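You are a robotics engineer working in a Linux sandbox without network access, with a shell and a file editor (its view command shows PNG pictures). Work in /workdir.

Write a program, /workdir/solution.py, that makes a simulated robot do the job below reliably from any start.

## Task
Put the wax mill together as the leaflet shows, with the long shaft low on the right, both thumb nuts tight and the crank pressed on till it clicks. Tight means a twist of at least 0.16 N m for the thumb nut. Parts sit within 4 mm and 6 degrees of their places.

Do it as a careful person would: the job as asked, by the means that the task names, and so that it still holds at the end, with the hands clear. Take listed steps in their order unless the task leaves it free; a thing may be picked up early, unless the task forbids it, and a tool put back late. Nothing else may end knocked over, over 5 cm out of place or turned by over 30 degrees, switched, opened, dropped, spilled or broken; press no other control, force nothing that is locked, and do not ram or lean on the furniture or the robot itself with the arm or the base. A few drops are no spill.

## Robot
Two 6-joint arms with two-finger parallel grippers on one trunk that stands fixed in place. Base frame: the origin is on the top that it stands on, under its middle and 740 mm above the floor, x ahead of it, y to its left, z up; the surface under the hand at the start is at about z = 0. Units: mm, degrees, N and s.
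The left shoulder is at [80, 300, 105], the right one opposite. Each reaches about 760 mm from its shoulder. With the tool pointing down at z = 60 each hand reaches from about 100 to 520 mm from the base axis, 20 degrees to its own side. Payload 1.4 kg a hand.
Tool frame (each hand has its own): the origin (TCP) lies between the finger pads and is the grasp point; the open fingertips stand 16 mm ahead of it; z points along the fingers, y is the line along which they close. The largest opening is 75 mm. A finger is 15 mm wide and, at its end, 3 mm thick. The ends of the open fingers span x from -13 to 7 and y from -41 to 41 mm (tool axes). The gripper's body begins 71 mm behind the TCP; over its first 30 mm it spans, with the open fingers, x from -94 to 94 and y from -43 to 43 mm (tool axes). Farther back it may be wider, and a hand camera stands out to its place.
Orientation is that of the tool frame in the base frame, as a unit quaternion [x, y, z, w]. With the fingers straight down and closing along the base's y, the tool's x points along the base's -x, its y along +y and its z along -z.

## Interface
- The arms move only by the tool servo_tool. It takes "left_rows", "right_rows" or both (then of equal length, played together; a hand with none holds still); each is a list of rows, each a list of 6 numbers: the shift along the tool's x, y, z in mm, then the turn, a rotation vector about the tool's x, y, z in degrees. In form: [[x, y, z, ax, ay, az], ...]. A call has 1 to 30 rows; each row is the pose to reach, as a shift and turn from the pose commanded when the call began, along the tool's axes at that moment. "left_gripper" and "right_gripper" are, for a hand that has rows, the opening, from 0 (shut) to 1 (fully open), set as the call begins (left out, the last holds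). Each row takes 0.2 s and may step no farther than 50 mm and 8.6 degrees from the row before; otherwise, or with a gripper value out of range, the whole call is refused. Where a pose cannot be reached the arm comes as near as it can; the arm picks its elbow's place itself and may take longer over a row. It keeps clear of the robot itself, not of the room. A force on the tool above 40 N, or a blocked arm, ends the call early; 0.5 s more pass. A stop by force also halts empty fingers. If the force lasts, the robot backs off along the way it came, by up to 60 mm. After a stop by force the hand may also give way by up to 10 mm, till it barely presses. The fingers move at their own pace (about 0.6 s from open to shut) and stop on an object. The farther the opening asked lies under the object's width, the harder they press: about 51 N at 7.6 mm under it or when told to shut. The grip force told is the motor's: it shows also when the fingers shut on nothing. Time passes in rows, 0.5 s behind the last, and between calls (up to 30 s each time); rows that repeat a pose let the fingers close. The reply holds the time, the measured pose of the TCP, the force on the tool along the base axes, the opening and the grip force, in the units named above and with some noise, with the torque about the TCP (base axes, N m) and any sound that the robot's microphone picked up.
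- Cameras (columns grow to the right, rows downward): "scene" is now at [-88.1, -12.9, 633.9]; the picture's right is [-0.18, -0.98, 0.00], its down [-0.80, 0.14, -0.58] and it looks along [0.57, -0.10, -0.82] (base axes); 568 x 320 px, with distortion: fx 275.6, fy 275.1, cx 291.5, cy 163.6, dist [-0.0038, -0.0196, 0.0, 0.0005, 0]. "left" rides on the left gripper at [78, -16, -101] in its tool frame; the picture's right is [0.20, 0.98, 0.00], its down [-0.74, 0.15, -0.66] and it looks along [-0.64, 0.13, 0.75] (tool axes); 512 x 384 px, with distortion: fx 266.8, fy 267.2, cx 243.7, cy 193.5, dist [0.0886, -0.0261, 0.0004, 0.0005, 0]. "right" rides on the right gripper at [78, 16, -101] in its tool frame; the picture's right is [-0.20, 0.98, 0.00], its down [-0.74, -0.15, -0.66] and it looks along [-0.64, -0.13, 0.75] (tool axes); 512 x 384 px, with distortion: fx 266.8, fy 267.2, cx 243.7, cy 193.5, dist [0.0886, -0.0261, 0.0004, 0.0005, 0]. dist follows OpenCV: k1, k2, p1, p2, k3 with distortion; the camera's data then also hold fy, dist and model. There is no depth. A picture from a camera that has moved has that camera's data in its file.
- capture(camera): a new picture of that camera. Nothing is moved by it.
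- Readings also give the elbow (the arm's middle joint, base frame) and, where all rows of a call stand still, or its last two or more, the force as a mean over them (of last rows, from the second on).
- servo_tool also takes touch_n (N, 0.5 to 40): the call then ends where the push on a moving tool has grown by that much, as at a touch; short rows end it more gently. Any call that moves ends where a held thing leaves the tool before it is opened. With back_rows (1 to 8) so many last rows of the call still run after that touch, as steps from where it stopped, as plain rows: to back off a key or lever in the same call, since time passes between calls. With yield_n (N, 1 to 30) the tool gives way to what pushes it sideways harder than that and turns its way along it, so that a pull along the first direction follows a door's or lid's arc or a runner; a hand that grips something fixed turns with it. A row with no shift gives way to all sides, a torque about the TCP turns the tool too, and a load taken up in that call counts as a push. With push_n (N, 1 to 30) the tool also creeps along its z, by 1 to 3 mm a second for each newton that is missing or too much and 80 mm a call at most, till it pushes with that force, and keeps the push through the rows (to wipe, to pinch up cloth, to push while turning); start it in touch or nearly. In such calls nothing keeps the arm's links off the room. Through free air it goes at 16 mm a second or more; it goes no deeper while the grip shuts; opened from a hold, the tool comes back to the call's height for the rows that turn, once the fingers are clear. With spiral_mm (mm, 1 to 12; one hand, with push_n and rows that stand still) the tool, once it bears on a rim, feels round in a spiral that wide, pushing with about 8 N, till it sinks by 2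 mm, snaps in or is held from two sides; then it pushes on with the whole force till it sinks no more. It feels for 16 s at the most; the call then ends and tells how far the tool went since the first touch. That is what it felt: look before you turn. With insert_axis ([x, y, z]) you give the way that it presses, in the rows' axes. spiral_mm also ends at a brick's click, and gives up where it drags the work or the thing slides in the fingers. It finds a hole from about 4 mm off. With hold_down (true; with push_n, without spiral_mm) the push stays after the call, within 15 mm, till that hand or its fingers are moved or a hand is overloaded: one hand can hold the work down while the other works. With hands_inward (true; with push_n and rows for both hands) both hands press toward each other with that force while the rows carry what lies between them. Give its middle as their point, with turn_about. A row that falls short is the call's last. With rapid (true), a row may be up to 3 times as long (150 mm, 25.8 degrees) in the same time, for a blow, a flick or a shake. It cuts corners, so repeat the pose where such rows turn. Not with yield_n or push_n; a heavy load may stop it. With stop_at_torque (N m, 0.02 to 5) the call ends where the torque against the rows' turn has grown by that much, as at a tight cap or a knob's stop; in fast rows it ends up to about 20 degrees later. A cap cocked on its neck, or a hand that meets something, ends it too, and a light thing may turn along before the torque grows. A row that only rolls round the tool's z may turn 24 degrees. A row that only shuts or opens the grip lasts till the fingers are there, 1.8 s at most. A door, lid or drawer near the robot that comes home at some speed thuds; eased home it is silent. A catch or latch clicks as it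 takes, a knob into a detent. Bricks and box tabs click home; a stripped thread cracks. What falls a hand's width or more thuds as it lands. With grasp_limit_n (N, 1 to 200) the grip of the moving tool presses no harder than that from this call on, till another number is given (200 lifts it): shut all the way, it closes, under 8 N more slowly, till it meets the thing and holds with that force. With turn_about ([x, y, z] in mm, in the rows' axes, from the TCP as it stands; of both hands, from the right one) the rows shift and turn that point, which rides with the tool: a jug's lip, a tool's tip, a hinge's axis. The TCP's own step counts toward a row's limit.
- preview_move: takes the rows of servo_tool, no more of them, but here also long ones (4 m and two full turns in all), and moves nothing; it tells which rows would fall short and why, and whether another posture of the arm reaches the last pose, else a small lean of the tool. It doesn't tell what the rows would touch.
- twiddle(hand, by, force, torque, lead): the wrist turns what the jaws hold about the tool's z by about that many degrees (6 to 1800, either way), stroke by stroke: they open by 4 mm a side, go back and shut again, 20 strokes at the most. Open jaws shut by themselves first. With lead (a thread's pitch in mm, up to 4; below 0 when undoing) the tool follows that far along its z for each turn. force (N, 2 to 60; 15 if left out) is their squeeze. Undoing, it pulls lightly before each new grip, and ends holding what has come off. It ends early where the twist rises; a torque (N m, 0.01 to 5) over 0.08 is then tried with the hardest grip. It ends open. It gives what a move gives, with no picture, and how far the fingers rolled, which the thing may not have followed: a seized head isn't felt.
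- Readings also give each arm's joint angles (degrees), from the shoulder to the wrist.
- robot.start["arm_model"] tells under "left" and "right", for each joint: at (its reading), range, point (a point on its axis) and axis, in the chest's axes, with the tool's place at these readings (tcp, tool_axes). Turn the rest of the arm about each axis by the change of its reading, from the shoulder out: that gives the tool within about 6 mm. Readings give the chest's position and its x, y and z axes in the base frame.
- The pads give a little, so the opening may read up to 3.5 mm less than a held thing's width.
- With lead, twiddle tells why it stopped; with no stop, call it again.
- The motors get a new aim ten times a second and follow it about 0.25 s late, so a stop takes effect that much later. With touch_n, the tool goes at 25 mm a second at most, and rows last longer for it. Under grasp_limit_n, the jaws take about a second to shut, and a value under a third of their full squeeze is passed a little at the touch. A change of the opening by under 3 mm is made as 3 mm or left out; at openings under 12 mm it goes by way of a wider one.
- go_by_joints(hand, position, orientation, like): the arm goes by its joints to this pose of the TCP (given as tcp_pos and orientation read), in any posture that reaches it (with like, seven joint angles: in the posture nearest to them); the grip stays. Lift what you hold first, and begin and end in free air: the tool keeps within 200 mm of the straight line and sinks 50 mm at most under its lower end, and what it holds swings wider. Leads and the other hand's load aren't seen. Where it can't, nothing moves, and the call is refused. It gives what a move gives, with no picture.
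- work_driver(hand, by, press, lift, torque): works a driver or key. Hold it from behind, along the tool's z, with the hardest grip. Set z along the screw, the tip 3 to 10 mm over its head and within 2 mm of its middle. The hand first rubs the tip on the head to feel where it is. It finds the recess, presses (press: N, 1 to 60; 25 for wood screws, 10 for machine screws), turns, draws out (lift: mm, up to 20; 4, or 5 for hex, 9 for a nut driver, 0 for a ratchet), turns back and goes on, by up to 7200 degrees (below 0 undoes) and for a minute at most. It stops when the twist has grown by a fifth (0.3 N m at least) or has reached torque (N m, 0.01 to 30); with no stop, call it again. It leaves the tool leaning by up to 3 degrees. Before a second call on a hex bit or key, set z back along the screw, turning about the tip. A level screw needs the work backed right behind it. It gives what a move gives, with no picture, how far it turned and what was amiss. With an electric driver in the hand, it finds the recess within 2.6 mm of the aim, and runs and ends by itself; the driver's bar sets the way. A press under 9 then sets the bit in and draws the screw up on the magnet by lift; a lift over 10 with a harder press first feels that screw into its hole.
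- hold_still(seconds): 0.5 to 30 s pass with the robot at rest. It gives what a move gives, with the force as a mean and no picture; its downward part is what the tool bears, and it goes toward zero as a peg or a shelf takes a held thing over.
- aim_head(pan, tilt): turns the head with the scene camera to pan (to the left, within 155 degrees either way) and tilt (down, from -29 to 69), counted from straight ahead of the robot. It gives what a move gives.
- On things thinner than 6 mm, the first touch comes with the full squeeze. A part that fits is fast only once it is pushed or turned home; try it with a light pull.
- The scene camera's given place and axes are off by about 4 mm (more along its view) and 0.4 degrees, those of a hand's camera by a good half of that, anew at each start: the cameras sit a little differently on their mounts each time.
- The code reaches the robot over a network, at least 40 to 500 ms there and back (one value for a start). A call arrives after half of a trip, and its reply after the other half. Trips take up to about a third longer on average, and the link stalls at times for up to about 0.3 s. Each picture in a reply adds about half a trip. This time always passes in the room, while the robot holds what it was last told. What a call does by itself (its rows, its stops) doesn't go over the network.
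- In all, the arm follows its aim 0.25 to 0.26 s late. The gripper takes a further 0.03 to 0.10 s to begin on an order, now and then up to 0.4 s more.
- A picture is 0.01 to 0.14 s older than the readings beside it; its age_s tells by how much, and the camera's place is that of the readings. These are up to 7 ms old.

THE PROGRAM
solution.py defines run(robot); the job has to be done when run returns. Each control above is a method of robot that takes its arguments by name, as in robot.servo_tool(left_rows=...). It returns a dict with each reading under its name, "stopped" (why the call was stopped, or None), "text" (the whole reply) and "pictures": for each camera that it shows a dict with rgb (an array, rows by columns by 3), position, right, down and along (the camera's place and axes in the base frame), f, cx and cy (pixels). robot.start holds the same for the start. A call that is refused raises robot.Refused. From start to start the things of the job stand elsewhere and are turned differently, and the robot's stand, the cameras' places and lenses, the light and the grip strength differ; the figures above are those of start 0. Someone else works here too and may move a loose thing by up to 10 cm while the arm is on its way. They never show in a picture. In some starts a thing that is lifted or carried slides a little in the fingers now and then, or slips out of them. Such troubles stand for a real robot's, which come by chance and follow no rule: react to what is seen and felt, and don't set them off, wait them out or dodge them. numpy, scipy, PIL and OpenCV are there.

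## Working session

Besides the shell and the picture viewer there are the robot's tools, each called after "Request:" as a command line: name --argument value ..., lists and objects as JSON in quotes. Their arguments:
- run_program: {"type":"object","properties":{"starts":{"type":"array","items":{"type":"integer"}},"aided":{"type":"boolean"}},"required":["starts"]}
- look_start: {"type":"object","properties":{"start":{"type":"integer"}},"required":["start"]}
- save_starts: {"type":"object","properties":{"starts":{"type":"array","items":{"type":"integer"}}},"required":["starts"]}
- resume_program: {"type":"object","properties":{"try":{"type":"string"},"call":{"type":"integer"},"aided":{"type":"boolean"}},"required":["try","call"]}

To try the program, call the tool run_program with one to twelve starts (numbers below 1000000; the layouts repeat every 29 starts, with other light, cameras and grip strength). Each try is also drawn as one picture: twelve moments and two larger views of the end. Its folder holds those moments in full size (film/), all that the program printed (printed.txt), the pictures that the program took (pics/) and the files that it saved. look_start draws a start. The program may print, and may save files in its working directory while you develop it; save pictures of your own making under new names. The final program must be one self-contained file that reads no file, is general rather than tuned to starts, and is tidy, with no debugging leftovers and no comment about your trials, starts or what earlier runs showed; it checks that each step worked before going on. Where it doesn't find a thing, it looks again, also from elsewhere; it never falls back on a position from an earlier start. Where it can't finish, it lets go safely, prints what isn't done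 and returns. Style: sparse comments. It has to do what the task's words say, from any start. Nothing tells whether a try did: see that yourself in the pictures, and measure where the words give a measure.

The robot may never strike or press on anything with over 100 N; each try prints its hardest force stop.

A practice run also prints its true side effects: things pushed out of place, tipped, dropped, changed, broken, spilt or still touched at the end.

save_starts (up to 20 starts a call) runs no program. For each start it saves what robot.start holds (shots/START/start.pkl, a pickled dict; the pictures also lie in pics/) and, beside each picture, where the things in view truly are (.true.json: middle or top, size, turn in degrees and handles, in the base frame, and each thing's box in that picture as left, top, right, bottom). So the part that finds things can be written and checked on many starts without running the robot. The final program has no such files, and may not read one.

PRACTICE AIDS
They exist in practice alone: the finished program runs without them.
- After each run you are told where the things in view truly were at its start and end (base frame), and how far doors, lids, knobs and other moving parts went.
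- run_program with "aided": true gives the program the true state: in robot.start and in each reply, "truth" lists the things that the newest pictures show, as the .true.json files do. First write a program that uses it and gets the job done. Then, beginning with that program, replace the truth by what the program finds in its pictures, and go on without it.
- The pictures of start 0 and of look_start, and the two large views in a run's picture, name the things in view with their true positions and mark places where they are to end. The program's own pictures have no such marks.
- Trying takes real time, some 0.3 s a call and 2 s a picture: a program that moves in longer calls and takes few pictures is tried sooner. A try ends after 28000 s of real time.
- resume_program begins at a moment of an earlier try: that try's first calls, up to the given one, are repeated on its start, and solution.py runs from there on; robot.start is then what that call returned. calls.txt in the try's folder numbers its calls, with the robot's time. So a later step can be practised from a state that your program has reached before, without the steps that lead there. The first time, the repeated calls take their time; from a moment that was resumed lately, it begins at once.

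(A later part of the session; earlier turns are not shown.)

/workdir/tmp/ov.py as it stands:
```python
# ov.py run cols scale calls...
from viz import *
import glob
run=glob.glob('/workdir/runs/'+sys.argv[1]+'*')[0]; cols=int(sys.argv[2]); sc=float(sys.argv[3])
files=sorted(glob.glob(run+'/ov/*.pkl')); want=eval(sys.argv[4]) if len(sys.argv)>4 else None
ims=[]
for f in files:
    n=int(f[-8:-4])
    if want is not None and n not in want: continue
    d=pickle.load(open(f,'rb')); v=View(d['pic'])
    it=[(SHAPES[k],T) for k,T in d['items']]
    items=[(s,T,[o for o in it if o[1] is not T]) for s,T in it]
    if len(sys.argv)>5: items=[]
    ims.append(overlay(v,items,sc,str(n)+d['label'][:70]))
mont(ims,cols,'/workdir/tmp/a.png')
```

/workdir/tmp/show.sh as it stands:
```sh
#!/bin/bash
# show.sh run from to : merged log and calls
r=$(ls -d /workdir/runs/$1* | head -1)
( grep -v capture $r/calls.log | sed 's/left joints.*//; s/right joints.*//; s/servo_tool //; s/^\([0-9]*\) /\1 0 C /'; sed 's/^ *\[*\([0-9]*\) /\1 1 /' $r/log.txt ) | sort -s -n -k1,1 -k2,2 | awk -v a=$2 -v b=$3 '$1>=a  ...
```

Request:
run_program --starts '[0,2,3,4,5,7,10,11,13,14,16,18]' --aided true

```text
start 0: the program ran to its end; ended at 808 s after 421 calls; force stops 0; side effects: none; picture: runs/015_start0/film.png
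truly, at the start (base frame, mm): copper trough middle [485.0, 151.0, 23.0], turned 81.0 degrees; long shaft roller middle [268.0, 225.0, 30.0], turned 90.0 degrees; short shaft roller middle [358.0, 240.0, 30.0], turned -90.0 degrees; bearing block middle [258.0, -195.0, 15.0], turned -16.0 degrees; bearing block middle [189.0, 30.0, 15.0], turned 56.0 degrees; bridge plate middle [447.0, -315.0, 14.0], turned 89.0 degrees; feed board middle [451.0, -98.0, 6.0], turned -106.0 degrees; thumb nut middle [344.0, -466.0, 9.0], turned -66.0 degrees; mill crank middle [311.0, -293.0, 13.0], turned -27.0 degrees; leaflet middle [634.0, -271.0, 133.0], turned -95.0 degrees
truly, at the end (base frame, mm): copper trough middle [348.0, -52.0, 35.0], turned 90.0 degrees; long shaft roller middle [348.0, -65.0, 90.0], turned -180.0 degrees; short shaft roller middle [348.0, -51.0, 134.0], turned 0.0 degrees; feed board middle [451.0, -98.0, 6.0], turned -106.0 degrees; thumb nut middle [165.0, 173.0, 9.0], turned -45.0 degrees; thumb nut middle [194.0, 97.0, 9.0], turned -12.0 degrees; mill crank middle [311.0, -293.0, 13.0], turned -27.0 degrees; leaflet middle [634.0, -271.0, 133.0], turned -95.0 degrees
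mode 
[182 269s] TROUBLE the nut is no longer held as it was ['bring', 'align', 'inspect', 'inspect']
[203 298s] TROUBLE the nut is no longer held as it was ['bring', 'align', 'inspect', 'inspect']
[229 352s] TROUBLE the nut is no longer held as it was ['pick', 'close_on', 'inspect', 'inspect']
  ! 230 stopped in row 1 (right hand): the held thing left the tool; the commanded pose is now the measured one
[230 354s] TROUBLE the nut slipped out of the fingers ['travel', 'run_free', 'play', 'call']
[275 448s] TROUBLE the nut is no longer held as it was ['bring', 'align', 'inspect', 'inspect']
[350 636s] TROUBLE the nut was not found ['fit', 'choose']
[377 694s] TROUBLE the nut was not found ['fit', 'choose']
[420 802s] TROUBLE the left arm was stopped: out of reach ['leave', 'withdraw', 'straight', 'run_free']
[420 802s] GAVE UP ('nut', 1)
[421 808s] end

start 2: the program ran to its end; ended at 1150 s after 591 calls; force stops 0; side effects: wm nut0 is still touched; picture: runs/015_start2/film.png
truly, at the start (base frame, mm): copper trough middle [484.0, 143.0, 23.0], turned 6.0 degrees; long shaft roller middle [268.0, 325.0, 30.0], turned 90.0 degrees; short shaft roller middle [358.0, 340.0, 30.0], turned -90.0 degrees; bearing block middle [163.0, -45.0, 15.0], turned 34.0 degrees; bridge plate middle [440.0, -223.0, 14.0], turned 84.0 degrees; feed board middle [207.0, 85.0, 6.0], turned -114.0 degrees; thumb nut middle [159.0, -271.0, 9.0], turned 71.0 degrees; mill crank middle [276.0, -176.0, 13.0], turned 24.0 degrees; leaflet middle [631.0, -143.0, 133.0], turned -89.0 degrees
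truly, at the end (base frame, mm): copper trough middle [348.0, 51.0, 35.0], turned -90.0 degrees; long shaft roller middle [348.0, 35.0, 90.0], turned -180.0 degrees; short shaft roller middle [348.0, 49.0, 134.0], turned 180.0 degrees; bearing block middle [348.0, 121.0, 157.0], turned 91.0 degrees; bridge plate middle [348.0, 51.0, 186.0], turned 90.0 degrees; feed board middle [207.0, 85.0, 6.0], turned -114.0 degrees; thumb nut middle [372.0, 121.0, 189.0], turned 141.0 degrees; thumb nut middle [324.0, -21.0, 189.0], turned -119.0 degrees; mill crank middle [276.0, -176.0, 13.0], turned 24.0 degrees; leaflet middle [631.0, -143.0, 133.0], turned -89.0 degrees
mode handle
[178 260s] TROUBLE the block could not be lined up ['set_in', 'insert', 'insert', 'align']
[262 371s] pull rise 1.7 F [  0.1  -4.2 -15.2] miss [ 0.  -1.3  7.1]
  ! 388 stopped in row 3 (left hand): the torque grew by the amount asked; the commanded pose is now the measured one
[389 691s] stop at stroke 30 h 180.5 angle 14 M -0.308 -0.089
[405 716s] TROUBLE the nut is no longer held as it was ['bring', 'align', 'inspect', 'inspect']
[436 764s] pull rise 1.6 F [ -2.2  -2.  -10.5] miss [-1.9 -1.5  6.8]
  ! 562 stopped in row 3 (left hand): the torque grew by the amount asked; the commanded pose is now the measured one
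[563 1094s] stop at stroke 30 h 180.3 angle 11 M -0.302 -0.238
  ! 587 stopped in row 4 (left hand): the torque grew by the amount asked; the commanded pose is now the measured one
[588 1146s] stop at stroke 3 h 180.4 angle 20 M -0.089 -0.092
Traceback (most recent call last):
  File "/workdir/src/g_motion.py", line 98, in play
    reply = self.call("servo_tool", **{arm.hand + "_rows": rows}, **options)
  File "/workdir/src/g_motion.py", line 63, in call
    reply = getattr(self.robot, control)(**arguments)
  File "/workdir/dev/harness.py", line 18, in f
    if s.t>s.limit: raise TimeoutError
                    ^^^^^^^^^^^^^^^^^^
TimeoutError
[591 1150s] end

start 3: the program ran to its end; ended at 993 s after 727 calls; force stops 1, the hardest at 44 N; side effects: none; picture: runs/015_start3/film.png
truly, at the start (base frame, mm): copper trough middle [492.0, 251.0, 23.0], turned 75.0 degrees; long shaft roller middle [268.0, 225.0, 30.0], turned 90.0 degrees; short shaft roller middle [358.0, 240.0, 30.0], turned -90.0 degrees; bearing block middle [381.0, -185.0, 15.0], turned 69.0 degrees; bearing block middle [328.0, -411.0, 15.0], turned -141.0 degrees; bridge plate middle [170.0, -144.0, 14.0], turned 88.0 degrees; feed board middle [527.0, -36.0, 6.0], turned -149.0 degrees; thumb nut middle [160.0, -480.0, 9.0], turned -176.0 degrees; mill crank middle [374.0, -288.0, 13.0], turned 39.0 degrees; leaflet middle [624.0, -404.0, 133.0], turned -97.0 degrees
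truly, at the end (base frame, mm): copper trough middle [347.0, -49.0, 35.0], turned -90.0 degrees; long shaft roller middle [348.0, -65.0, 90.0], turned -180.0 degrees; short shaft roller middle [348.0, -50.0, 134.0], turned 180.0 degrees; bearing block middle [348.0, 21.0, 156.0], turned -90.0 degrees; bearing block middle [260.0, -425.0, 14.0], turned 89.0 degrees; bridge plate middle [170.0, -144.0, 14.0], turned 88.0 degrees; feed board middle [527.0, -36.0, 6.0], turned -149.0 degrees; thumb nut middle [179.0, -373.0, 9.0], turned 126.0 degrees; thumb nut middle [160.0, -480.0, 9.0], turned -176.0 degrees; mill crank middle [374.0, -288.0, 13.0], turned 39.0 degrees; leaflet middle [624.0, -404.0, 133.0], turned -97.0 degrees
mode 
  ! 181 the right tool went since the first touch: [5.7, 4.5, -6.2] stopped in row 1 (right hand): it sank and bears a
[189 267s] TROUBLE the block did not go in ['fit', 'set_in', 'insert', 'insert']
  ! 202 stopped in row 1 (left hand): the force on the tool passed its limit at 44 N (the readings are from after the 
[202 292s] TROUBLE the left arm was stopped: stopped in row 1 (left hand): the force on the tool passed its limit at 44 N (the readings are from after the stop); the commanded pose is now the measured one ['pick', 'settle', 'straight', 'run_free']
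[270 371s] TROUBLE the block did not go in ['fit', 'set_in', 'insert', 'insert']
  ! 308 stopped in row 5 (right hand): the held thing left the tool; the commanded pose is now the measured one
[308 428s] TROUBLE the block slipped out of the fingers ['travel', 'run_free', 'play', 'call']
  ! 350 stopped in row 1 (right hand): the held thing left the tool; the commanded pose is now the measured one
[350 512s] TROUBLE the block slipped out of the fingers ['travel', 'run_free', 'play', 'call']
[427 630s] TROUBLE the block could not be taken the right way ['fit', 'fetch']
[497 710s] TROUBLE the block could not be taken the right way ['fit', 'fetch']
[567 788s] TROUBLE the block could not be taken the right way ['fit', 'fetch']
[642 882s] TROUBLE the block could not be taken the right way ['fit', 'fetch']
  ! 651 stopped in row 1 (right hand): the held thing left the tool; the commanded pose is now the measured one
[651 893s] TROUBLE the block slipped out of the fingers ['travel', 'run_free', 'play', 'call']
[726 989s] TROUBLE the block could not be taken the right way ['fit', 'fetch']
[726 989s] GAVE UP ('block', -1)
[727 993s] end

start 4: the program ran to its end; ended at 121 s after 77 calls; force stops 0; side effects: none; picture: runs/015_start4/film.png
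truly, at the start (base frame, mm): copper trough middle [508.0, 247.0, 23.0], turned -29.0 degrees; long shaft roller middle [268.0, 225.0, 30.0], turned 90.0 degrees; short shaft roller middle [358.0, 240.0, 30.0], turned -90.0 degrees; bearing block middle [375.0, -251.0, 15.0], turned -15.0 degrees; bearing block middle [203.0, -109.0, 15.0], turned 14.0 degrees; bridge plate middle [366.0, -523.0, 14.0], turned -139.0 degrees; feed board middle [522.0, -37.0, 6.0], turned 85.0 degrees; thumb nut middle [140.0, -292.0, 9.0], turned -115.0 degrees; mill crank middle [308.0, -350.0, 13.0], turned 3.0 degrees; leaflet middle [593.0, -388.0, 133.0], turned -94.0 degrees
truly, at the end (base frame, mm): copper trough middle [347.0, -46.0, 35.0], turned -90.0 degrees; long shaft roller middle [268.0, 225.0, 30.0], turned 90.0 degrees; short shaft roller middle [358.0, 240.0, 30.0], turned -90.0 degrees; bearing block middle [375.0, -251.0, 15.0], turned -15.0 degrees; bearing block middle [219.0, -123.0, 15.0], turned 2.0 degrees; bridge plate middle [366.0, -523.0, 14.0], turned -139.0 degrees; feed board middle [522.0, -37.0, 6.0], turned 85.0 degrees; thumb nut middle [140.0, -292.0, 9.0], turned -115.0 degrees; thumb nut middle [173.0, -423.0, 9.0], turned -84.0 degrees; mill crank middle [308.0, -350.0, 13.0], turned 3.0 degrees; leaflet middle [593.0, -388.0, 133.0], turned -94.0 degrees
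mode spiral
[39 66s] TROUBLE the trough could not be lined up ['fit', 'bring', 'bring', 'align']
[72 112s] TROUBLE no place to look from ['fit', 'bed', 'look_from_afar', 'vantage']
[75 118s] TROUBLE no place to look from ['fit', 'bed', 'look_from_afar', 'vantage']
[75 118s] TROUBLE no place to look from ['fit', 'bed', 'look_from_afar', 'vantage']
[75 118s] TROUBLE no place to look from ['fit', 'bed', 'look_from_afar', 'vantage']
[77 121s] TROUBLE no place to look from ['fit', 'bed', 'look_from_afar', 'vantage']
[77 121s] TROUBLE no place to look from ['fit', 'bed', 'look_from_afar', 'vantage']
[77 121s] TROUBLE no place to look from ['fit', 'bed', 'look_from_afar', 'vantage']
[77 121s] GAVE UP ('trough', 1)
[77 121s] end

start 5: the program ran to its end; ended at 100 s after 48 calls; force stops 0; side effects: none; picture: runs/015_start5/film.png
truly, at the start (base frame, mm): copper trough middle [508.0, 269.0, 23.0], turned 20.0 degrees; long shaft roller middle [268.0, 325.0, 30.0], turned 90.0 degrees; short shaft roller middle [358.0, 340.0, 30.0], turned -90.0 degrees; bearing block middle [179.0, -143.0, 15.0], turned -147.0 degrees; bearing block middle [352.0, -87.0, 15.0], turned -50.0 degrees; bridge plate middle [453.0, -223.0, 14.0], turned -91.0 degrees; feed board middle [473.0, 104.0, 6.0], turned -110.0 degrees; thumb nut middle [180.0, -276.0, 9.0], turned -103.0 degrees; thumb nut middle [246.0, -364.0, 9.0], turned 162.0 degrees; mill crank middle [357.0, -265.0, 13.0], turned -3.0 degrees; leaflet middle [652.0, -191.0, 133.0], turned -89.0 degrees
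truly, at the end (base frame, mm): copper trough middle [347.0, 47.0, 35.0], turned -90.0 degrees; long shaft roller middle [268.0, 325.0, 30.0], turned 90.0 degrees; short shaft roller middle [358.0, 340.0, 30.0], turned -90.0 degrees; bearing block middle [179.0, -143.0, 15.0], turned -147.0 degrees; bearing block middle [352.0, -87.0, 15.0], turned -50.0 degrees; bridge plate middle [453.0, -223.0, 14.0], turned -91.0 degrees; feed board middle [473.0, 104.0, 6.0], turned -110.0 degrees; thumb nut middle [180.0, -276.0, 9.0], turned -103.0 degrees; thumb nut middle [246.0, -364.0, 9.0], turned 162.0 degrees; mill crank middle [357.0, -265.0, 13.0], turned -3.0 degrees
mode 
[43 88s] TROUBLE no place to look from ['fit', 'bed', 'look_from_afar', 'vantage']
[43 88s] TROUBLE no place to look from ['fit', 'bed', 'look_from_afar', 'vantage']
[46 95s] TROUBLE no place to look from ['fit', 'bed', 'look_from_afar', 'vantage']
[46 95s] TROUBLE no place to look from ['fit', 'bed', 'look_from_afar', 'vantage']
[46 95s] TROUBLE no place to look from ['fit', 'bed', 'look_from_afar', 'vantage']
[48 99s] TROUBLE no place to look from ['fit', 'bed', 'look_from_afar', 'vantage']
[48 99s] TROUBLE no place to look from ['fit', 'bed', 'look_from_afar', 'vantage']
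[48 99s] TROUBLE no place to look from ['fit', 'bed', 'look_from_afar', 'vantage']
[48 99s] GAVE UP ('trough', 1)
[48 99s] end

start 7: the program ran to its end; ended at 1150 s after 589 calls; force stops 0; side effects: none; picture: runs/015_start7/film.png
truly, at the start (base frame, mm): copper trough middle [471.0, 348.0, 23.0], turned -3.0 degrees; long shaft roller middle [268.0, 325.0, 30.0], turned 90.0 degrees; short shaft roller middle [358.0, 340.0, 30.0], turned -90.0 degrees; bearing block middle [459.0, -8.0, 15.0], turned 73.0 degrees; bearing block middle [384.0, -283.0, 15.0], turned 91.0 degrees; bridge plate middle [490.0, -188.0, 14.0], turned -84.0 degrees; feed board middle [554.0, 130.0, 6.0], turned -21.0 degrees; thumb nut middle [299.0, -267.0, 9.0], turned -166.0 degrees; mill crank middle [259.0, -162.0, 13.0], turned 23.0 degrees; leaflet middle [658.0, -254.0, 133.0], turned -89.0 degrees
truly, at the end (base frame, mm): long shaft roller middle [348.0, 35.0, 90.0], turned 0.0 degrees; short shaft roller middle [348.0, 51.0, 134.0], turned -180.0 degrees; bearing block middle [348.0, 121.0, 157.0], turned 91.0 degrees; bearing block middle [348.0, -21.0, 157.0], turned 90.0 degrees; bridge plate middle [347.0, 51.0, 186.0], turned -90.0 degrees; thumb nut middle [372.0, 121.0, 189.0], turned -119.0 degrees; thumb nut middle [324.0, -21.0, 189.0], turned 101.0 degrees; mill crank middle [259.0, -162.0, 13.0], turned 23.0 degrees; leaflet middle [658.0, -254.0, 133.0], turned -89.0 degrees
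mode strip
[188 310s] pull rise 1.2 F [ -3.1  -3.3 -13.5] miss [ 0.2 -0.5  7.6]
  ! 261 stopped in row 13 (left hand): the torque grew by the amount asked; the commanded pose is now the measured one
[262 499s] stop at stroke 17 h 181.5 angle 94 M -0.098 0.016
  ! 272 stopped in row 3 (left hand): the torque grew by the amount asked; the commanded pose is now the measured one
[273 518s] stop at stroke 18 h 181.1 angle 5 M -0.093 0.036
[287 539s] TROUBLE the nut is not where it was ['fetch', 'pick', 'stays', 'confirm']
[309 581s] TROUBLE the nut is no longer held as it was ['bring', 'align', 'inspect', 'inspect']
[370 719s] TROUBLE the nut was not found ['fit', 'choose']
[410 803s] pull rise 7.1 F [-3.2  0.8 -3. ] miss [-2.7 -7.2 10.3]
[422 820s] pull rise 7.3 F [-0.1  0.7 -1.7] miss [-1.  -2.4 11.2]
[434 837s] pull rise 1.6 F [ -3.2  -2.6 -15.2] miss [-1.8  1.6  8.1]
  ! 507 stopped in row 12 (left hand): the torque grew by the amount asked; the commanded pose is now the measured one
[508 1026s] stop at stroke 17 h 181.3 angle 86 M -0.069 -0.044
[522 1047s] strip M 0.365
[555 1098s] strip M 0.126
[588 1147s] strip M 0.162
Traceback (most recent call last):
  File "/workdir/src/j_hands.py", line 35, in look_at_mill
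    view = self.look(arm)
  File "/workdir/src/g_motion.py", line 78, in look
    return self.shot(eye, self.robot.capture(camera=eye.hand)["pictures"][eye.hand])
                          ~~~~~~~~~~~~~~~~~~^^^^^^^^^^^^^^^^^
  File "/workdir/dev/harness.py", line 18, in f
    if s.t>s.limit: raise TimeoutError
                    ^^^^^^^^^^^^^^^^^^
TimeoutError
[589 1150s] end

start 10: the program ran to its end; ended at 212 s after 141 calls; force stops 0; side effects: none; picture: runs/015_start10/film.png
truly, at the start (base frame, mm): copper trough middle [463.0, 158.0, 23.0], turned 66.0 degrees; long shaft roller middle [268.0, 325.0, 30.0], turned 90.0 degrees; short shaft roller middle [358.0, 340.0, 30.0], turned -90.0 degrees; bearing block middle [466.0, -18.0, 15.0], turned -35.0 degrees; bearing block middle [420.0, -361.0, 15.0], turned 6.0 degrees; bridge plate middle [429.0, -216.0, 14.0], turned -92.0 degrees; feed board middle [148.0, 19.0, 6.0], turned -50.0 degrees; thumb nut middle [218.0, -314.0, 9.0], turned 130.0 degrees; thumb nut middle [272.0, -375.0, 9.0], turned 90.0 degrees; mill crank middle [258.0, -229.0, 13.0], turned 16.0 degrees; leaflet middle [578.0, -272.0, 133.0], turned -90.0 degrees
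truly, at the end (base frame, mm): copper trough middle [349.0, 46.0, 38.0], turned 90.0 degrees; bearing block middle [466.0, -18.0, 15.0], turned -35.0 degrees; bearing block middle [420.0, -361.0, 15.0], turned 6.0 degrees; bridge plate middle [429.0, -216.0, 14.0], turned -92.0 degrees; feed board middle [148.0, 19.0, 6.0], turned -50.0 degrees; thumb nut middle [218.0, -314.0, 9.0], turned 130.0 degrees; thumb nut middle [272.0, -375.0, 9.0], turned 90.0 degrees; mill crank middle [258.0, -229.0, 13.0], turned 16.0 degrees; leaflet middle [578.0, -272.0, 133.0], turned -90.0 degrees
mode handle
[75 110s] TROUBLE the trough did not go in ['fit', 'set_in', 'insert', 'insert']
[106 151s] TROUBLE no place to look from ['fit', 'bed', 'look_from_afar', 'vantage']
[123 178s] TROUBLE no place to look from ['fit', 'bed', 'look_from_afar', 'vantage']
[123 178s] TROUBLE no place to look from ['fit', 'bed', 'look_from_afar', 'vantage']
[123 178s] TROUBLE no place to look from ['fit', 'bed', 'look_from_afar', 'vantage']
[140 206s] TROUBLE no place to look from ['fit', 'bed', 'look_from_afar', 'vantage']
[140 206s] TROUBLE no place to look from ['fit', 'bed', 'look_from_afar', 'vantage']
[140 206s] TROUBLE no place to look from ['fit', 'bed', 'look_from_afar', 'vantage']
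[140 206s] GAVE UP ('trough', 1)
[141 212s] end

start 11: the program ran to its end; ended at 916 s after 459 calls; force stops 0; side effects: none; picture: runs/015_start11/film.png
truly, at the start (base frame, mm): copper trough middle [468.0, 245.0, 23.0], turned -109.0 degrees; long shaft roller middle [218.0, 375.0, 30.0], turned 90.0 degrees; short shaft roller middle [308.0, 390.0, 30.0], turned -90.0 degrees; bearing block middle [271.0, -78.0, 15.0], turned -38.0 degrees; bearing block middle [283.0, -284.0, 15.0], turned 89.0 degrees; bridge plate middle [411.0, -283.0, 14.0], turned -104.0 degrees; feed board middle [434.0, 23.0, 6.0], turned -96.0 degrees; thumb nut middle [196.0, -107.0, 9.0], turned 78.0 degrees; thumb nut middle [135.0, -197.0, 9.0], turned 16.0 degrees; mill crank middle [288.0, -203.0, 13.0], turned 13.0 degrees; leaflet middle [595.0, -143.0, 133.0], turned -94.0 degrees
truly, at the end (base frame, mm): copper trough middle [299.0, 103.0, 35.0], turned 90.0 degrees; long shaft roller middle [298.0, 86.0, 90.0], turned 0.0 degrees; short shaft roller middle [298.0, 101.0, 134.0], turned 180.0 degrees; bridge plate middle [299.0, 101.0, 186.0], turned -90.0 degrees; feed board middle [434.0, 23.0, 6.0], turned -96.0 degrees; thumb nut middle [322.0, 171.0, 189.0], turned 94.0 degrees; thumb nut middle [135.0, -197.0, 9.0], turned 16.0 degrees; mill crank middle [288.0, -203.0, 13.0], turned 13.0 degrees; leaflet middle [595.0, -143.0, 133.0], turned -94.0 degrees
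mode 
  ! 109 stopped in row 6 (right hand): the force on the tool changed by as much as was asked; the commanded pose now l
  ! 209 the right tool went since the first touch: [2.1, -1.4, -7.5] stopped in row 1 (right hand): it sank and bears 
[217 381s] poke bridge [ 2.5  0.5  6.  -3.2 11.4  1.1]
[227 396s] poke bridge [ 1.2 -0.6  6.7 -3.3 11.3  1. ]
[237 411s] TROUBLE the bridge does not sit in its place ['fit', 'bed']
[288 489s] pull rise 1.4 F [ -2.1  -3.4 -16. ] miss [-0.1 -0.7  7.1]
  ! 414 stopped in row 2 (left hand): the torque grew by the amount asked; the commanded pose is now the measured one
[415 839s] stop at stroke 30 h 180.9 angle 3 M -0.111 -0.041
[423 853s] TROUBLE the left arm was stopped: out of reach ['fetch', 'pick', 'straight', 'run_free']
[427 858s] TROUBLE the left arm was stopped: out of reach ['fetch', 'pick', 'straight', 'run_free']
[434 874s] TROUBLE the left arm was stopped: out of reach ['fetch', 'pick', 'straight', 'run_free']
[438 879s] TROUBLE the left arm was stopped: out of reach ['fetch', 'pick', 'straight', 'run_free']
[442 884s] TROUBLE the left arm was stopped: out of reach ['fetch', 'pick', 'straight', 'run_free']
[449 900s] TROUBLE the left arm was stopped: out of reach ['fetch', 'pick', 'straight', 'run_free']
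[453 905s] TROUBLE the left arm was stopped: out of reach ['fetch', 'pick', 'straight', 'run_free']
[457 910s] TROUBLE the left arm was stopped: out of reach ['fetch', 'pick', 'straight', 'run_free']
[457 910s] GAVE UP ('nut', -1)
[459 916s] end

start 13: the program ran to its end; ended at 925 s after 415 calls; force stops 0; side effects: none; picture: runs/015_start13/film.png
truly, at the start (base frame, mm): copper trough middle [497.0, 206.0, 23.0], turned 162.0 degrees; long shaft roller middle [268.0, 225.0, 30.0], turned 90.0 degrees; short shaft roller middle [358.0, 240.0, 30.0], turned -90.0 degrees; bearing block middle [148.0, -49.0, 15.0], turned 159.0 degrees; bearing block middle [145.0, -138.0, 15.0], turned 35.0 degrees; bridge plate middle [474.0, -270.0, 14.0], turned 74.0 degrees; feed board middle [587.0, -43.0, 6.0], turned -30.0 degrees; thumb nut middle [147.0, -492.0, 9.0], turned 149.0 degrees; mill crank middle [197.0, -222.0, 13.0], turned -6.0 degrees; leaflet middle [667.0, -353.0, 133.0], turned -91.0 degrees
truly, at the end (base frame, mm): copper trough middle [497.0, 206.0, 23.0], turned 162.0 degrees; long shaft roller middle [348.0, -64.0, 90.0], turned 90.0 degrees; short shaft roller middle [358.0, 240.0, 30.0], turned -90.0 degrees; bearing block middle [148.0, -49.0, 15.0], turned 159.0 degrees; bearing block middle [145.0, -138.0, 15.0], turned 35.0 degrees; bridge plate middle [474.0, -270.0, 14.0], turned 74.0 degrees; feed board middle [281.0, -50.0, 108.0], turned -90.0 degrees; thumb nut middle [289.0, -514.0, 9.0], turned 23.0 degrees; mill crank middle [380.0, -170.0, 19.0], turned -83.0 degrees; leaflet middle [667.0, -353.0, 133.0], turned -91.0 degrees
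mode handle
[46 99s] missing ['nut']
[119 204s] crank on, short 0.4 F [-3.3 -1.4 -1.7] clicks 0
[121 206s] handle push 7 short 1.3 F [-1.7 -6.8 -0.6]
[123 208s] handle push 11 short 1.0 F [-2.1 -7.2 -1.2]
[125 210s] handle push 15 short 1.2 F [-0.5 -8.9  0.1]
[127 211s] handle push 19 short 1.0 F [ -3.  -14.6   1.3]
[133 220s] TROUBLE the crank is not on the shaft ['fit', 'press_home']
[164 297s] TROUBLE the crank was not found ['fit', 'choose']
[226 456s] TROUBLE the crank was not found ['fit', 'choose']
[258 536s] TROUBLE the crank was not found ['fit', 'choose']
[290 615s] TROUBLE the crank was not found ['fit', 'choose']
[350 765s] TROUBLE the crank was not found ['fit', 'choose']
[382 843s] TROUBLE the crank was not found ['fit', 'choose']
[414 921s] TROUBLE the crank was not found ['fit', 'choose']
[414 921s] GAVE UP ('crank', 1)
[415 925s] end

start 14: the program ran to its end; ended at 265 s after 182 calls; force stops 0; side effects: wm bridge is still touched; picture: runs/015_start14/film.png
truly, at the start (base frame, mm): copper trough middle [598.0, 338.0, 23.0], turned 32.0 degrees; long shaft roller middle [268.0, 375.0, 30.0], turned 90.0 degrees; short shaft roller middle [358.0, 390.0, 30.0], turned -90.0 degrees; bearing block middle [116.0, 24.0, 15.0], turned 68.0 degrees; bearing block middle [318.0, -101.0, 15.0], turned -148.0 degrees; bridge plate middle [443.0, -239.0, 14.0], turned 100.0 degrees; feed board middle [185.0, 122.0, 6.0], turned -97.0 degrees; thumb nut middle [158.0, -268.0, 9.0], turned 104.0 degrees; thumb nut middle [330.0, -325.0, 9.0], turned 142.0 degrees; mill crank middle [202.0, -161.0, 13.0], turned 10.0 degrees; leaflet middle [625.0, -141.0, 133.0], turned -90.0 degrees
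truly, at the end (base frame, mm): copper trough middle [598.0, 338.0, 23.0], turned 32.0 degrees; long shaft roller middle [348.0, 86.0, 90.0], turned -180.0 degrees; short shaft roller middle [348.0, 100.0, 134.0], turned -180.0 degrees; bearing block middle [348.0, 171.0, 156.0], turned 90.0 degrees; bearing block middle [348.0, 29.0, 156.0], turned -89.0 degrees; bridge plate middle [347.0, 99.0, 221.0], turned -89.0 degrees; feed board middle [185.0, 122.0, 6.0], turned -97.0 degrees; thumb nut middle [158.0, -268.0, 9.0], turned 104.0 degrees; mill crank middle [202.0, -161.0, 13.0], turned 10.0 degrees; leaflet middle [625.0, -141.0, 133.0], turned -90.0 degrees
mode strip handle
[181 264s] TROUBLE the bridge could not be lined up ['set_in', 'insert', 'insert', 'align']
[182 265s] TROUBLE no grasp was found for the bridge ['plan', 'plan']
[182 265s] TROUBLE no grasp was found for the bridge ['plan', 'plan']
[182 265s] TROUBLE no grasp was found for the bridge ['plan', 'plan']
[182 265s] TROUBLE no grasp was found for the bridge ['plan', 'plan']
[182 265s] TROUBLE no grasp was found for the bridge ['plan', 'plan']
[182 265s] TROUBLE no grasp was found for the bridge ['plan', 'plan']
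[182 265s] TROUBLE no grasp was found for the bridge ['plan', 'plan']
[182 265s] GAVE UP ('bridge', 1)
[182 265s] TROUBLE no grasp was found for the bridge ['plan', 'plan']
[182 265s] TROUBLE no grasp was found for the bridge ['plan', 'plan']
[182 265s] TROUBLE no grasp was found for the bridge ['plan', 'plan']
[182 265s] TROUBLE no grasp was found for the bridge ['plan', 'plan']
[182 265s] TROUBLE no grasp was found for the bridge ['plan', 'plan']
[182 265s] TROUBLE no grasp was found for the bridge ['plan', 'plan']
[182 265s] TROUBLE no grasp was found for the bridge ['plan', 'plan']
[182 265s] TROUBLE no grasp was found for the bridge ['plan', 'plan']
[182 265s] end

start 16: the program ran to its end; ended at 640 s after 285 calls; force stops 0; side effects: none; picture: runs/015_start16/film.png
truly, at the start (base frame, mm): copper trough middle [420.0, 74.0, 23.0], turned -78.0 degrees; long shaft roller middle [218.0, 175.0, 30.0], turned 90.0 degrees; short shaft roller middle [308.0, 190.0, 30.0], turned -90.0 degrees; bearing block middle [225.0, -261.0, 15.0], turned 166.0 degrees; bearing block middle [306.0, -316.0, 15.0], turned -80.0 degrees; bridge plate middle [407.0, -396.0, 14.0], turned -113.0 degrees; feed board middle [432.0, -159.0, 6.0], turned -88.0 degrees; thumb nut middle [-7.0, -446.0, 9.0], turned 126.0 degrees; thumb nut middle [152.0, -508.0, 9.0], turned 19.0 degrees; mill crank middle [195.0, -363.0, 13.0], turned 8.0 degrees; leaflet middle [617.0, -409.0, 133.0], turned -89.0 degrees
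truly, at the end (base frame, mm): copper trough middle [420.0, 74.0, 23.0], turned -78.0 degrees; long shaft roller middle [298.0, -114.0, 90.0], turned 89.0 degrees; bearing block middle [225.0, -261.0, 15.0], turned 166.0 degrees; bearing block middle [306.0, -316.0, 15.0], turned -80.0 degrees; bridge plate middle [407.0, -396.0, 14.0], turned -113.0 degrees; feed board middle [230.0, -100.0, 108.0], turned -90.0 degrees; thumb nut middle [-7.0, -446.0, 9.0], turned 126.0 degrees; thumb nut middle [152.0, -508.0, 9.0], turned 19.0 degrees; mill crank middle [276.0, -217.0, 13.0], turned -39.0 degrees; leaflet middle [617.0, -409.0, 133.0], turned -89.0 degrees
mode spiral
[57 117s] felt in, short 0.5
[106 183s] crank on, short 6.8 F [-2.4 -4.4 -2.7] clicks 0
[111 190s] TROUBLE the crank is not on the shaft ['fit', 'press_home']
[140 260s] TROUBLE the crank was not found ['fit', 'choose']
[170 328s] TROUBLE no grasp was found for the crank ['fetch', 'pick', 'plan', 'plan']
[170 328s] TROUBLE no grasp was found for the crank ['fetch', 'pick', 'plan', 'plan']
[170 328s] TROUBLE no grasp was found for the crank ['fetch', 'pick', 'plan', 'plan']
[228 485s] TROUBLE the crank was not found ['fit', 'choose']
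[255 552s] TROUBLE the crank was not found ['fit', 'choose']
[284 634s] TROUBLE the crank was not found ['fit', 'choose']
[284 634s] GAVE UP ('crank', 1)
[285 640s] end

start 18: the program ran to its end; ended at 335 s after 250 calls; force stops 1, the hardest at 63 N; side effects: none; picture: runs/015_start18/film.png
truly, at the start (base frame, mm): copper trough middle [584.0, 216.0, 23.0], turned -150.0 degrees; long shaft roller middle [268.0, 325.0, 30.0], turned 90.0 degrees; short shaft roller middle [358.0, 340.0, 30.0], turned -90.0 degrees; bearing block middle [205.0, 141.0, 15.0], turned -97.0 degrees; bearing block middle [135.0, -463.0, 15.0], turned -117.0 degrees; bridge plate middle [441.0, -202.0, 14.0], turned -94.0 degrees; feed board middle [134.0, 29.0, 6.0], turned 98.0 degrees; thumb nut middle [84.0, -178.0, 9.0], turned -115.0 degrees; thumb nut middle [391.0, -426.0, 9.0], turned 123.0 degrees; mill crank middle [309.0, -233.0, 13.0], turned 3.0 degrees; leaflet middle [624.0, -239.0, 133.0], turned -98.0 degrees
truly, at the end (base frame, mm): copper trough middle [348.0, 49.0, 35.0], turned 90.0 degrees; long shaft roller middle [348.0, 35.0, 90.0], turned 180.0 degrees; short shaft roller middle [348.0, 51.0, 134.0], turned -180.0 degrees; bridge plate middle [348.0, 51.0, 186.0], turned -90.0 degrees; feed board middle [134.0, 29.0, 6.0], turned 98.0 degrees; thumb nut middle [84.0, -178.0, 9.0], turned -115.0 degrees; thumb nut middle [391.0, -426.0, 9.0], turned 123.0 degrees; mill crank middle [309.0, -233.0, 13.0], turned 3.0 degrees; leaflet middle [624.0, -239.0, 133.0], turned -98.0 degrees
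mode handle
  ! 41 stopped in row 2 (left hand): the force on the tool passed its limit at 63 N (the readings are from after the 
[41 72s] TROUBLE the left arm was stopped: stopped in row 2 (left hand): the force on the tool passed its limit at 63 N (the readings are from after the stop); the commanded pose is now the measured one ['align', 'carry', 'straight', 'run_free']
[214 279s] TROUBLE the left arm was stopped: out of reach ['fetch', 'pick', 'straight', 'run_free']
[218 283s] TROUBLE the left arm was stopped: out of reach ['fetch', 'pick', 'straight', 'run_free']
[225 298s] TROUBLE the left arm was stopped: out of reach ['fetch', 'pick', 'straight', 'run_free']
[229 301s] TROUBLE the left arm was stopped: out of reach ['fetch', 'pick', 'straight', 'run_free']
[233 305s] TROUBLE the left arm was stopped: out of reach ['fetch', 'pick', 'straight', 'run_free']
[240 320s] TROUBLE the left arm was stopped: out of reach ['fetch', 'pick', 'straight', 'run_free']
[244 324s] TROUBLE the left arm was stopped: out of reach ['fetch', 'pick', 'straight', 'run_free']
[248 328s] TROUBLE the left arm was stopped: out of reach ['fetch', 'pick', 'straight', 'run_free']
[248 328s] GAVE UP ('nut', 1)
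[250 334s] end
```

```bash
cd /workdir; tmp/show.sh 015_start13 100 135 " [lrs] [a-z]* sh" | cut -c1-175; tmp/show.sh 015_start16 98 112 " [lrs] [a-z]* sh" | cut -c1-175
```

```text
100  C 182.8 left_rows=17 | [279.9, 360.4, 320.3] F[1.3, -1.9, 2.0] M[-0.02, 0.01, 0.06] o52.5 g0
101  C 186.7 right_rows=16 right_gripper=0.67 | [231.2, -246.4, 70.7] F[2.4, -1.5, 0.9] M[0.03, -0.03, -0.04] o49.9 g0
103  C 189.0 right_rows=4 | [229.8, -226.3, 27.7] F[-2.1, -0.3, -1.5] M[-0.03, -0.02, -0.01] o49.9 g0
105  C 190.3 right_rows=1 | [230.0, -227.1, 25.6] F[1.4, 0.4, 1.0] M[-0.01, 0.04, 0.0] o49.9 g0
106  C 191.7 right_rows=1 grasp_limit_n=200 right_gripper=0.0 | [230.5, -227.5, 25.5] F[0.8, 1.1, 0.9] M[0.03, -0.03, -0.01] o24.4 g52
107  C 192.8 right_rows=2 | [230.4, -227.0, 55.6] F[0.3, -0.4, -4.0] M[-0.01, -0.05, 0.03] o24.4 g53
108  193s] held crank at [-175.5 -132.3 42.8] miss [ 0.1 0. -5.9] TRUE [-150. -172. 44.] yaw -7.0 tilt 90 err [-3.4 2.1 -0.6]
108  193s] plan crank right w 26 pad [ 57.7 -43. 0.7] z [0.0, 0.34, -0.94] final c3.3
109  C 195.7 right_rows=8 | [407.1, -228.7, 118.4] F[-1.8, 0.7, -4.2] M[-0.01, -0.03, -0.03] o24.4 g52
110  196s] held crank at [ -1. -137.1 93.1] miss [ 0. 0. -0.4] TRUE [ 27. -174. 98.] yaw -1.0 tilt 90 err [-3.3 -1.1 0.2]
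111  C 197.2 right_rows=1 | [407.6, -228.9, 116.3] F[-0.9, 0.1, -0.1] M[0.02, -0.03, -0.02] o24.4 g52
112  197s] held crank at [ -0.6 -137.6 90.6] miss [-0.1 0. -0. ] TRUE [ 28. -175. 96.] yaw 0.0 tilt 90 err [-3.7 -0.5 -0. ]
113  C 199.0 right_rows=3 | [409.0, -203.4, 115.7] F[-0.2, -0.2, -0.6] M[-0.02, 0.0, -0.03] o24.4 g53
114  199s] held crank at [ 1. -113.7 89.8] miss [ 0.3 -0. 0.3] TRUE [ 29. -152. 95.] yaw 0.0 tilt 90 err [-2.4 0.6 -0.3]
115  C 200.5 right_rows=1 | [407.0, -202.6, 115.7] F[-2.7, 0.5, -3.2] M[0.05, -0.04, 0.03] o24.4 g52
116  200s] held crank at [ -0.6 -112.6 89.4] miss [-0.1 0. -0.2] TRUE [ 28. -151. 95.] yaw -1.0 tilt 90 err [-3.2 0.5 -0.5]
116  200s] CHECKPOINT at_crank1
117  C 202.2 right_rows=2 | [406.9, -194.2, 116.5] F[-0.8, -1.8, -0.8] M[0.03, -0.04, 0.06] o24.4 g52
118  C 203.7 right_rows=4 | [406.9, -182.5, 116.3] F[-3.3, -1.4, -1.7] M[0.0, -0.06, 0.08] o24.4 g52
119  204s] held crank at [ -0.6 -93.9 88.9] miss [-0.9 0. 0. ] TRUE [ 28. -133. 95.] yaw 0.0 tilt 89 err [-2.7 1.4 -0.4]
119  204s] crank on, short 0.4 F [-3.3 -1.4 -1.7] clicks 0
120  C 205.6 right_rows=3 | [406.7, -181.1, 116.5] F[-1.7, -6.8, -0.6] M[0.28, 0.12, 0.35] o24.4 g52
121  206s] held crank at [ -0.5 -94.8 88.9] miss [-1.3 0. 0.4] TRUE [ 28. -133. 95.] yaw 0.0 tilt 89 err [-2.4 0.7 -0.1]
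121  206s] handle push 7 short 1.3 F [-1.7 -6.8 -0.6]
122  C 207.6 right_rows=3 | [407.2, -179.2, 117.1] F[-2.1, -7.2, -1.2] M[0.27, 0.03, 0.4] o24.4 g52
123  208s] held crank at [ 0.1 -94.5 88.7] miss [-1.7 0. 0.5] TRUE [ 28. -132. 95.] yaw 0.0 tilt 89 err [-1.8 0.1 0. ]
123  208s] handle push 11 short 1.0 F [-2.1 -7.2 -1.2]
124  C 209.5 right_rows=3 | [407.0, -178.2, 117.4] F[-0.5, -8.9, 0.1] M[0.29, 0.03, 0.36] o24.4 g52
125  210s] held crank at [ 0.2 -94.7 88.1] miss [-2.5 0. 0.3] TRUE [ 28. -132. 96.] yaw 0.0 tilt 88 err [-1.8 -0.1 -1. ]
125  210s] handle push 15 short 1.2 F [-0.5 -8.9 0.1]
126  C 211.4 right_rows=3 | [406.5, -177.3, 117.9] F[-3.0, -14.6, 1.3] M[1.11, 0.15, 0.7] o24.4 g52
127  211s] held crank at [ -0.5 -94.5 89.2] miss [-1.2 0. 0.8] TRUE [ 28. -132. 96.] yaw 1.0 tilt 89 err [-2.2 0.2 -0.5]
127  211s] handle push 19 short 1.0 F [ -3. -14.6 1.3]
128  C 213.5 right_rows=4 | [406.2, -179.7, 117.8] F[-1.1, -2.8, 1.6] M[0.1, -0.07, 0.18] o24.4 g52
129  C 214.7 right_rows=1 | [406.1, -180.0, 118.0] F[0.3, -1.8, 1.8] M[0.19, 0.11, 0.15] o24.4 g52
130  C 215.9 right_rows=1 right_gripper=0.45 | [407.0, -179.9, 118.4] F[1.8, -2.1, 1.8] M[0.23, 0.14, 0.11] o34.3 g0
131  C 217.4 right_rows=4 | [396.8, -190.2, 163.8] F[0.3, -0.1, -0.3] M[0.0, 0.0, -0.04] o34.6 g0
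132  C 220.2 right_rows=10 right_gripper=1.0 | [286.6, -240.7, 99.0] F[1.4, -0.8, 1.6] M[0.0, -0.04, 0.01] o74.6 g0
133  220s] check crank False [-0.5 -3.3 -0.4 -0.2 0. 2.8] TRUE [ 32. -120. 19.] yaw -83.0 tilt 90 err [-33.4 -14.2 42.1]
133  220s] TROUBLE the crank is not on the shaft ['fit', 'press_home']
134  C 221.9 right_rows=1 right_gripper=1.0 | [284.9, -241.0, 96.1] F[0.4, -0.6, 1.0] M[0.04, 0.01, -0.01] o74.6 g0
98  175s] held crank at [ -0.5 -138.2 89.9] miss [ 0.4 -0. 0.2] TRUE [ 24. -176. 104.] yaw -1.0 tilt 90 err [ 1.2 0.2 -0.5]
99  C 176.8 right_rows=3 | [343.2, -265.0, 128.7] F[-2.4, -0.3, -3.0] M[0.03, -0.05, 0.03] o25.2 g52
100  177s] held crank at [ 0. -111.3 90.1] miss [-0.1 0. -0.2] TRUE [ 24. -150. 105.] yaw -1.0 tilt 89 err [ 1.4 1.1 -0.7]
101  C 178.6 right_rows=1 | [343.6, -267.5, 128.3] F[-1.2, 0.0, -1.1] M[-0.04, -0.03, -0.02] o25.2 g53
102  179s] held crank at [ 0.1 -113.4 89.9] miss [ 0.1 0. -0.2] TRUE [ 25. -151. 104.] yaw -1.0 tilt 89 err [ 0.5 -0.1 -0.1]
102  179s] CHECKPOINT at_crank1
103  C 180.6 right_rows=2 | [344.2, -261.1, 128.3] F[-2.2, -0.9, -2.3] M[-0.03, -0.03, 0.05] o25.2 g52
104  C 181.9 right_rows=2 | [343.7, -255.5, 128.8] F[-0.1, -1.2, -0.6] M[-0.01, -0.02, 0.05] o25.2 g52
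105  C 183.2 right_rows=2 | [343.1, -251.6, 129.8] F[-2.4, -4.4, -2.7] M[0.33, -0.07, 0.16] o25.2 g52
106  183s] held crank at [ 0.3 -100.3 91. ] miss [-1.4 0. -0.2] TRUE [ 25. -138. 106.] yaw 0.0 tilt 88 err [ 0.8 0.4 -0.2]
106  183s] crank on, short 6.8 F [-2.4 -4.4 -2.7] clicks 0
107  C 185.3 right_rows=2 | [343.5, -253.1, 129.9] F[-4.7, -0.7, -0.7] M[0.25, -0.1, 0.11] o25.2 g52
108  C 186.6 right_rows=1 right_gripper=0.45 | [344.3, -253.1, 130.0] F[0.5, -0.3, 1.8] M[0.02, 0.06, -0.04] o34.2 g0
109  C 188.2 right_rows=4 | [330.1, -250.0, 178.2] F[0.5, -0.8, -2.6] M[0.04, -0.03, 0.03] o34.2 g0
110  C 190.3 right_rows=6 right_gripper=1.0 | [244.1, -311.1, 99.3] F[1.9, 0.9, 0.8] M[0.0, 0.04, 0.05] o74.8 g0
111  190s] check crank False [ 0.4 -6.8 1. 0.5 -0. 1.1] TRUE [ -22. -117. 13.] yaw -39.0 tilt 90 err [ 23.6 -20.6 48.6]
111  190s] TROUBLE the crank is not on the shaft ['fit', 'press_home']
112  C 192.4 right_rows=2 right_gripper=1.0 | [263.1, -319.1, 99.5] F[1.2, 0.2, 1.5] M[0.03, 0.06, -0.05] o74.8 g0
```

```bash
cd /workdir; ls runs/015_start13/ov | tr '\n' ' ' | cut -c1-700; ./py tmp/ov.py 015_start13 3 1 "range(108,134)"
```

```text
0004.pkl 0006.pkl 0008.pkl 0010.pkl 0013.pkl 0015.pkl 0017.pkl 0020.pkl 0022.pkl 0024.pkl 0026.pkl 0028.pkl 0030.pkl 0032.pkl 0035.pkl 0038.pkl 0040.pkl 0043.pkl 0046.pkl 0048.pkl 0050.pkl 0054.pkl 0056.pkl 0058.pkl 0060.pkl 0062.pkl 0064.pkl 0066.pkl 0070.pkl 0073.pkl 0076.pkl 0078.pkl 0082.pkl 0084.pkl 0086.pkl 0088.pkl 0090.pkl 0095.pkl 0099.pkl 0102.pkl 0104.pkl 0108.pkl 0110.pkl 0112.pkl 0114.pkl 0116.pkl 0119.pkl 0121.pkl 0123.pkl 0125.pkl 0127.pkl 0133.pkl 0135.pkl 0138.pkl 0140.pkl 0142.pkl 0144.pkl 0146.pkl 0148.pkl 0151.pkl 0154.pkl 0156.pkl 0159.pkl 0162.pkl 0164.pkl 0167.pkl 0169.pkl 0171.pkl 0173.pkl 0175.pkl 0177.pkl 0179.pkl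 0182.pkl 0185.pkl 0187.pkl 0190.pkl 0193.pkl 0195.pk
```

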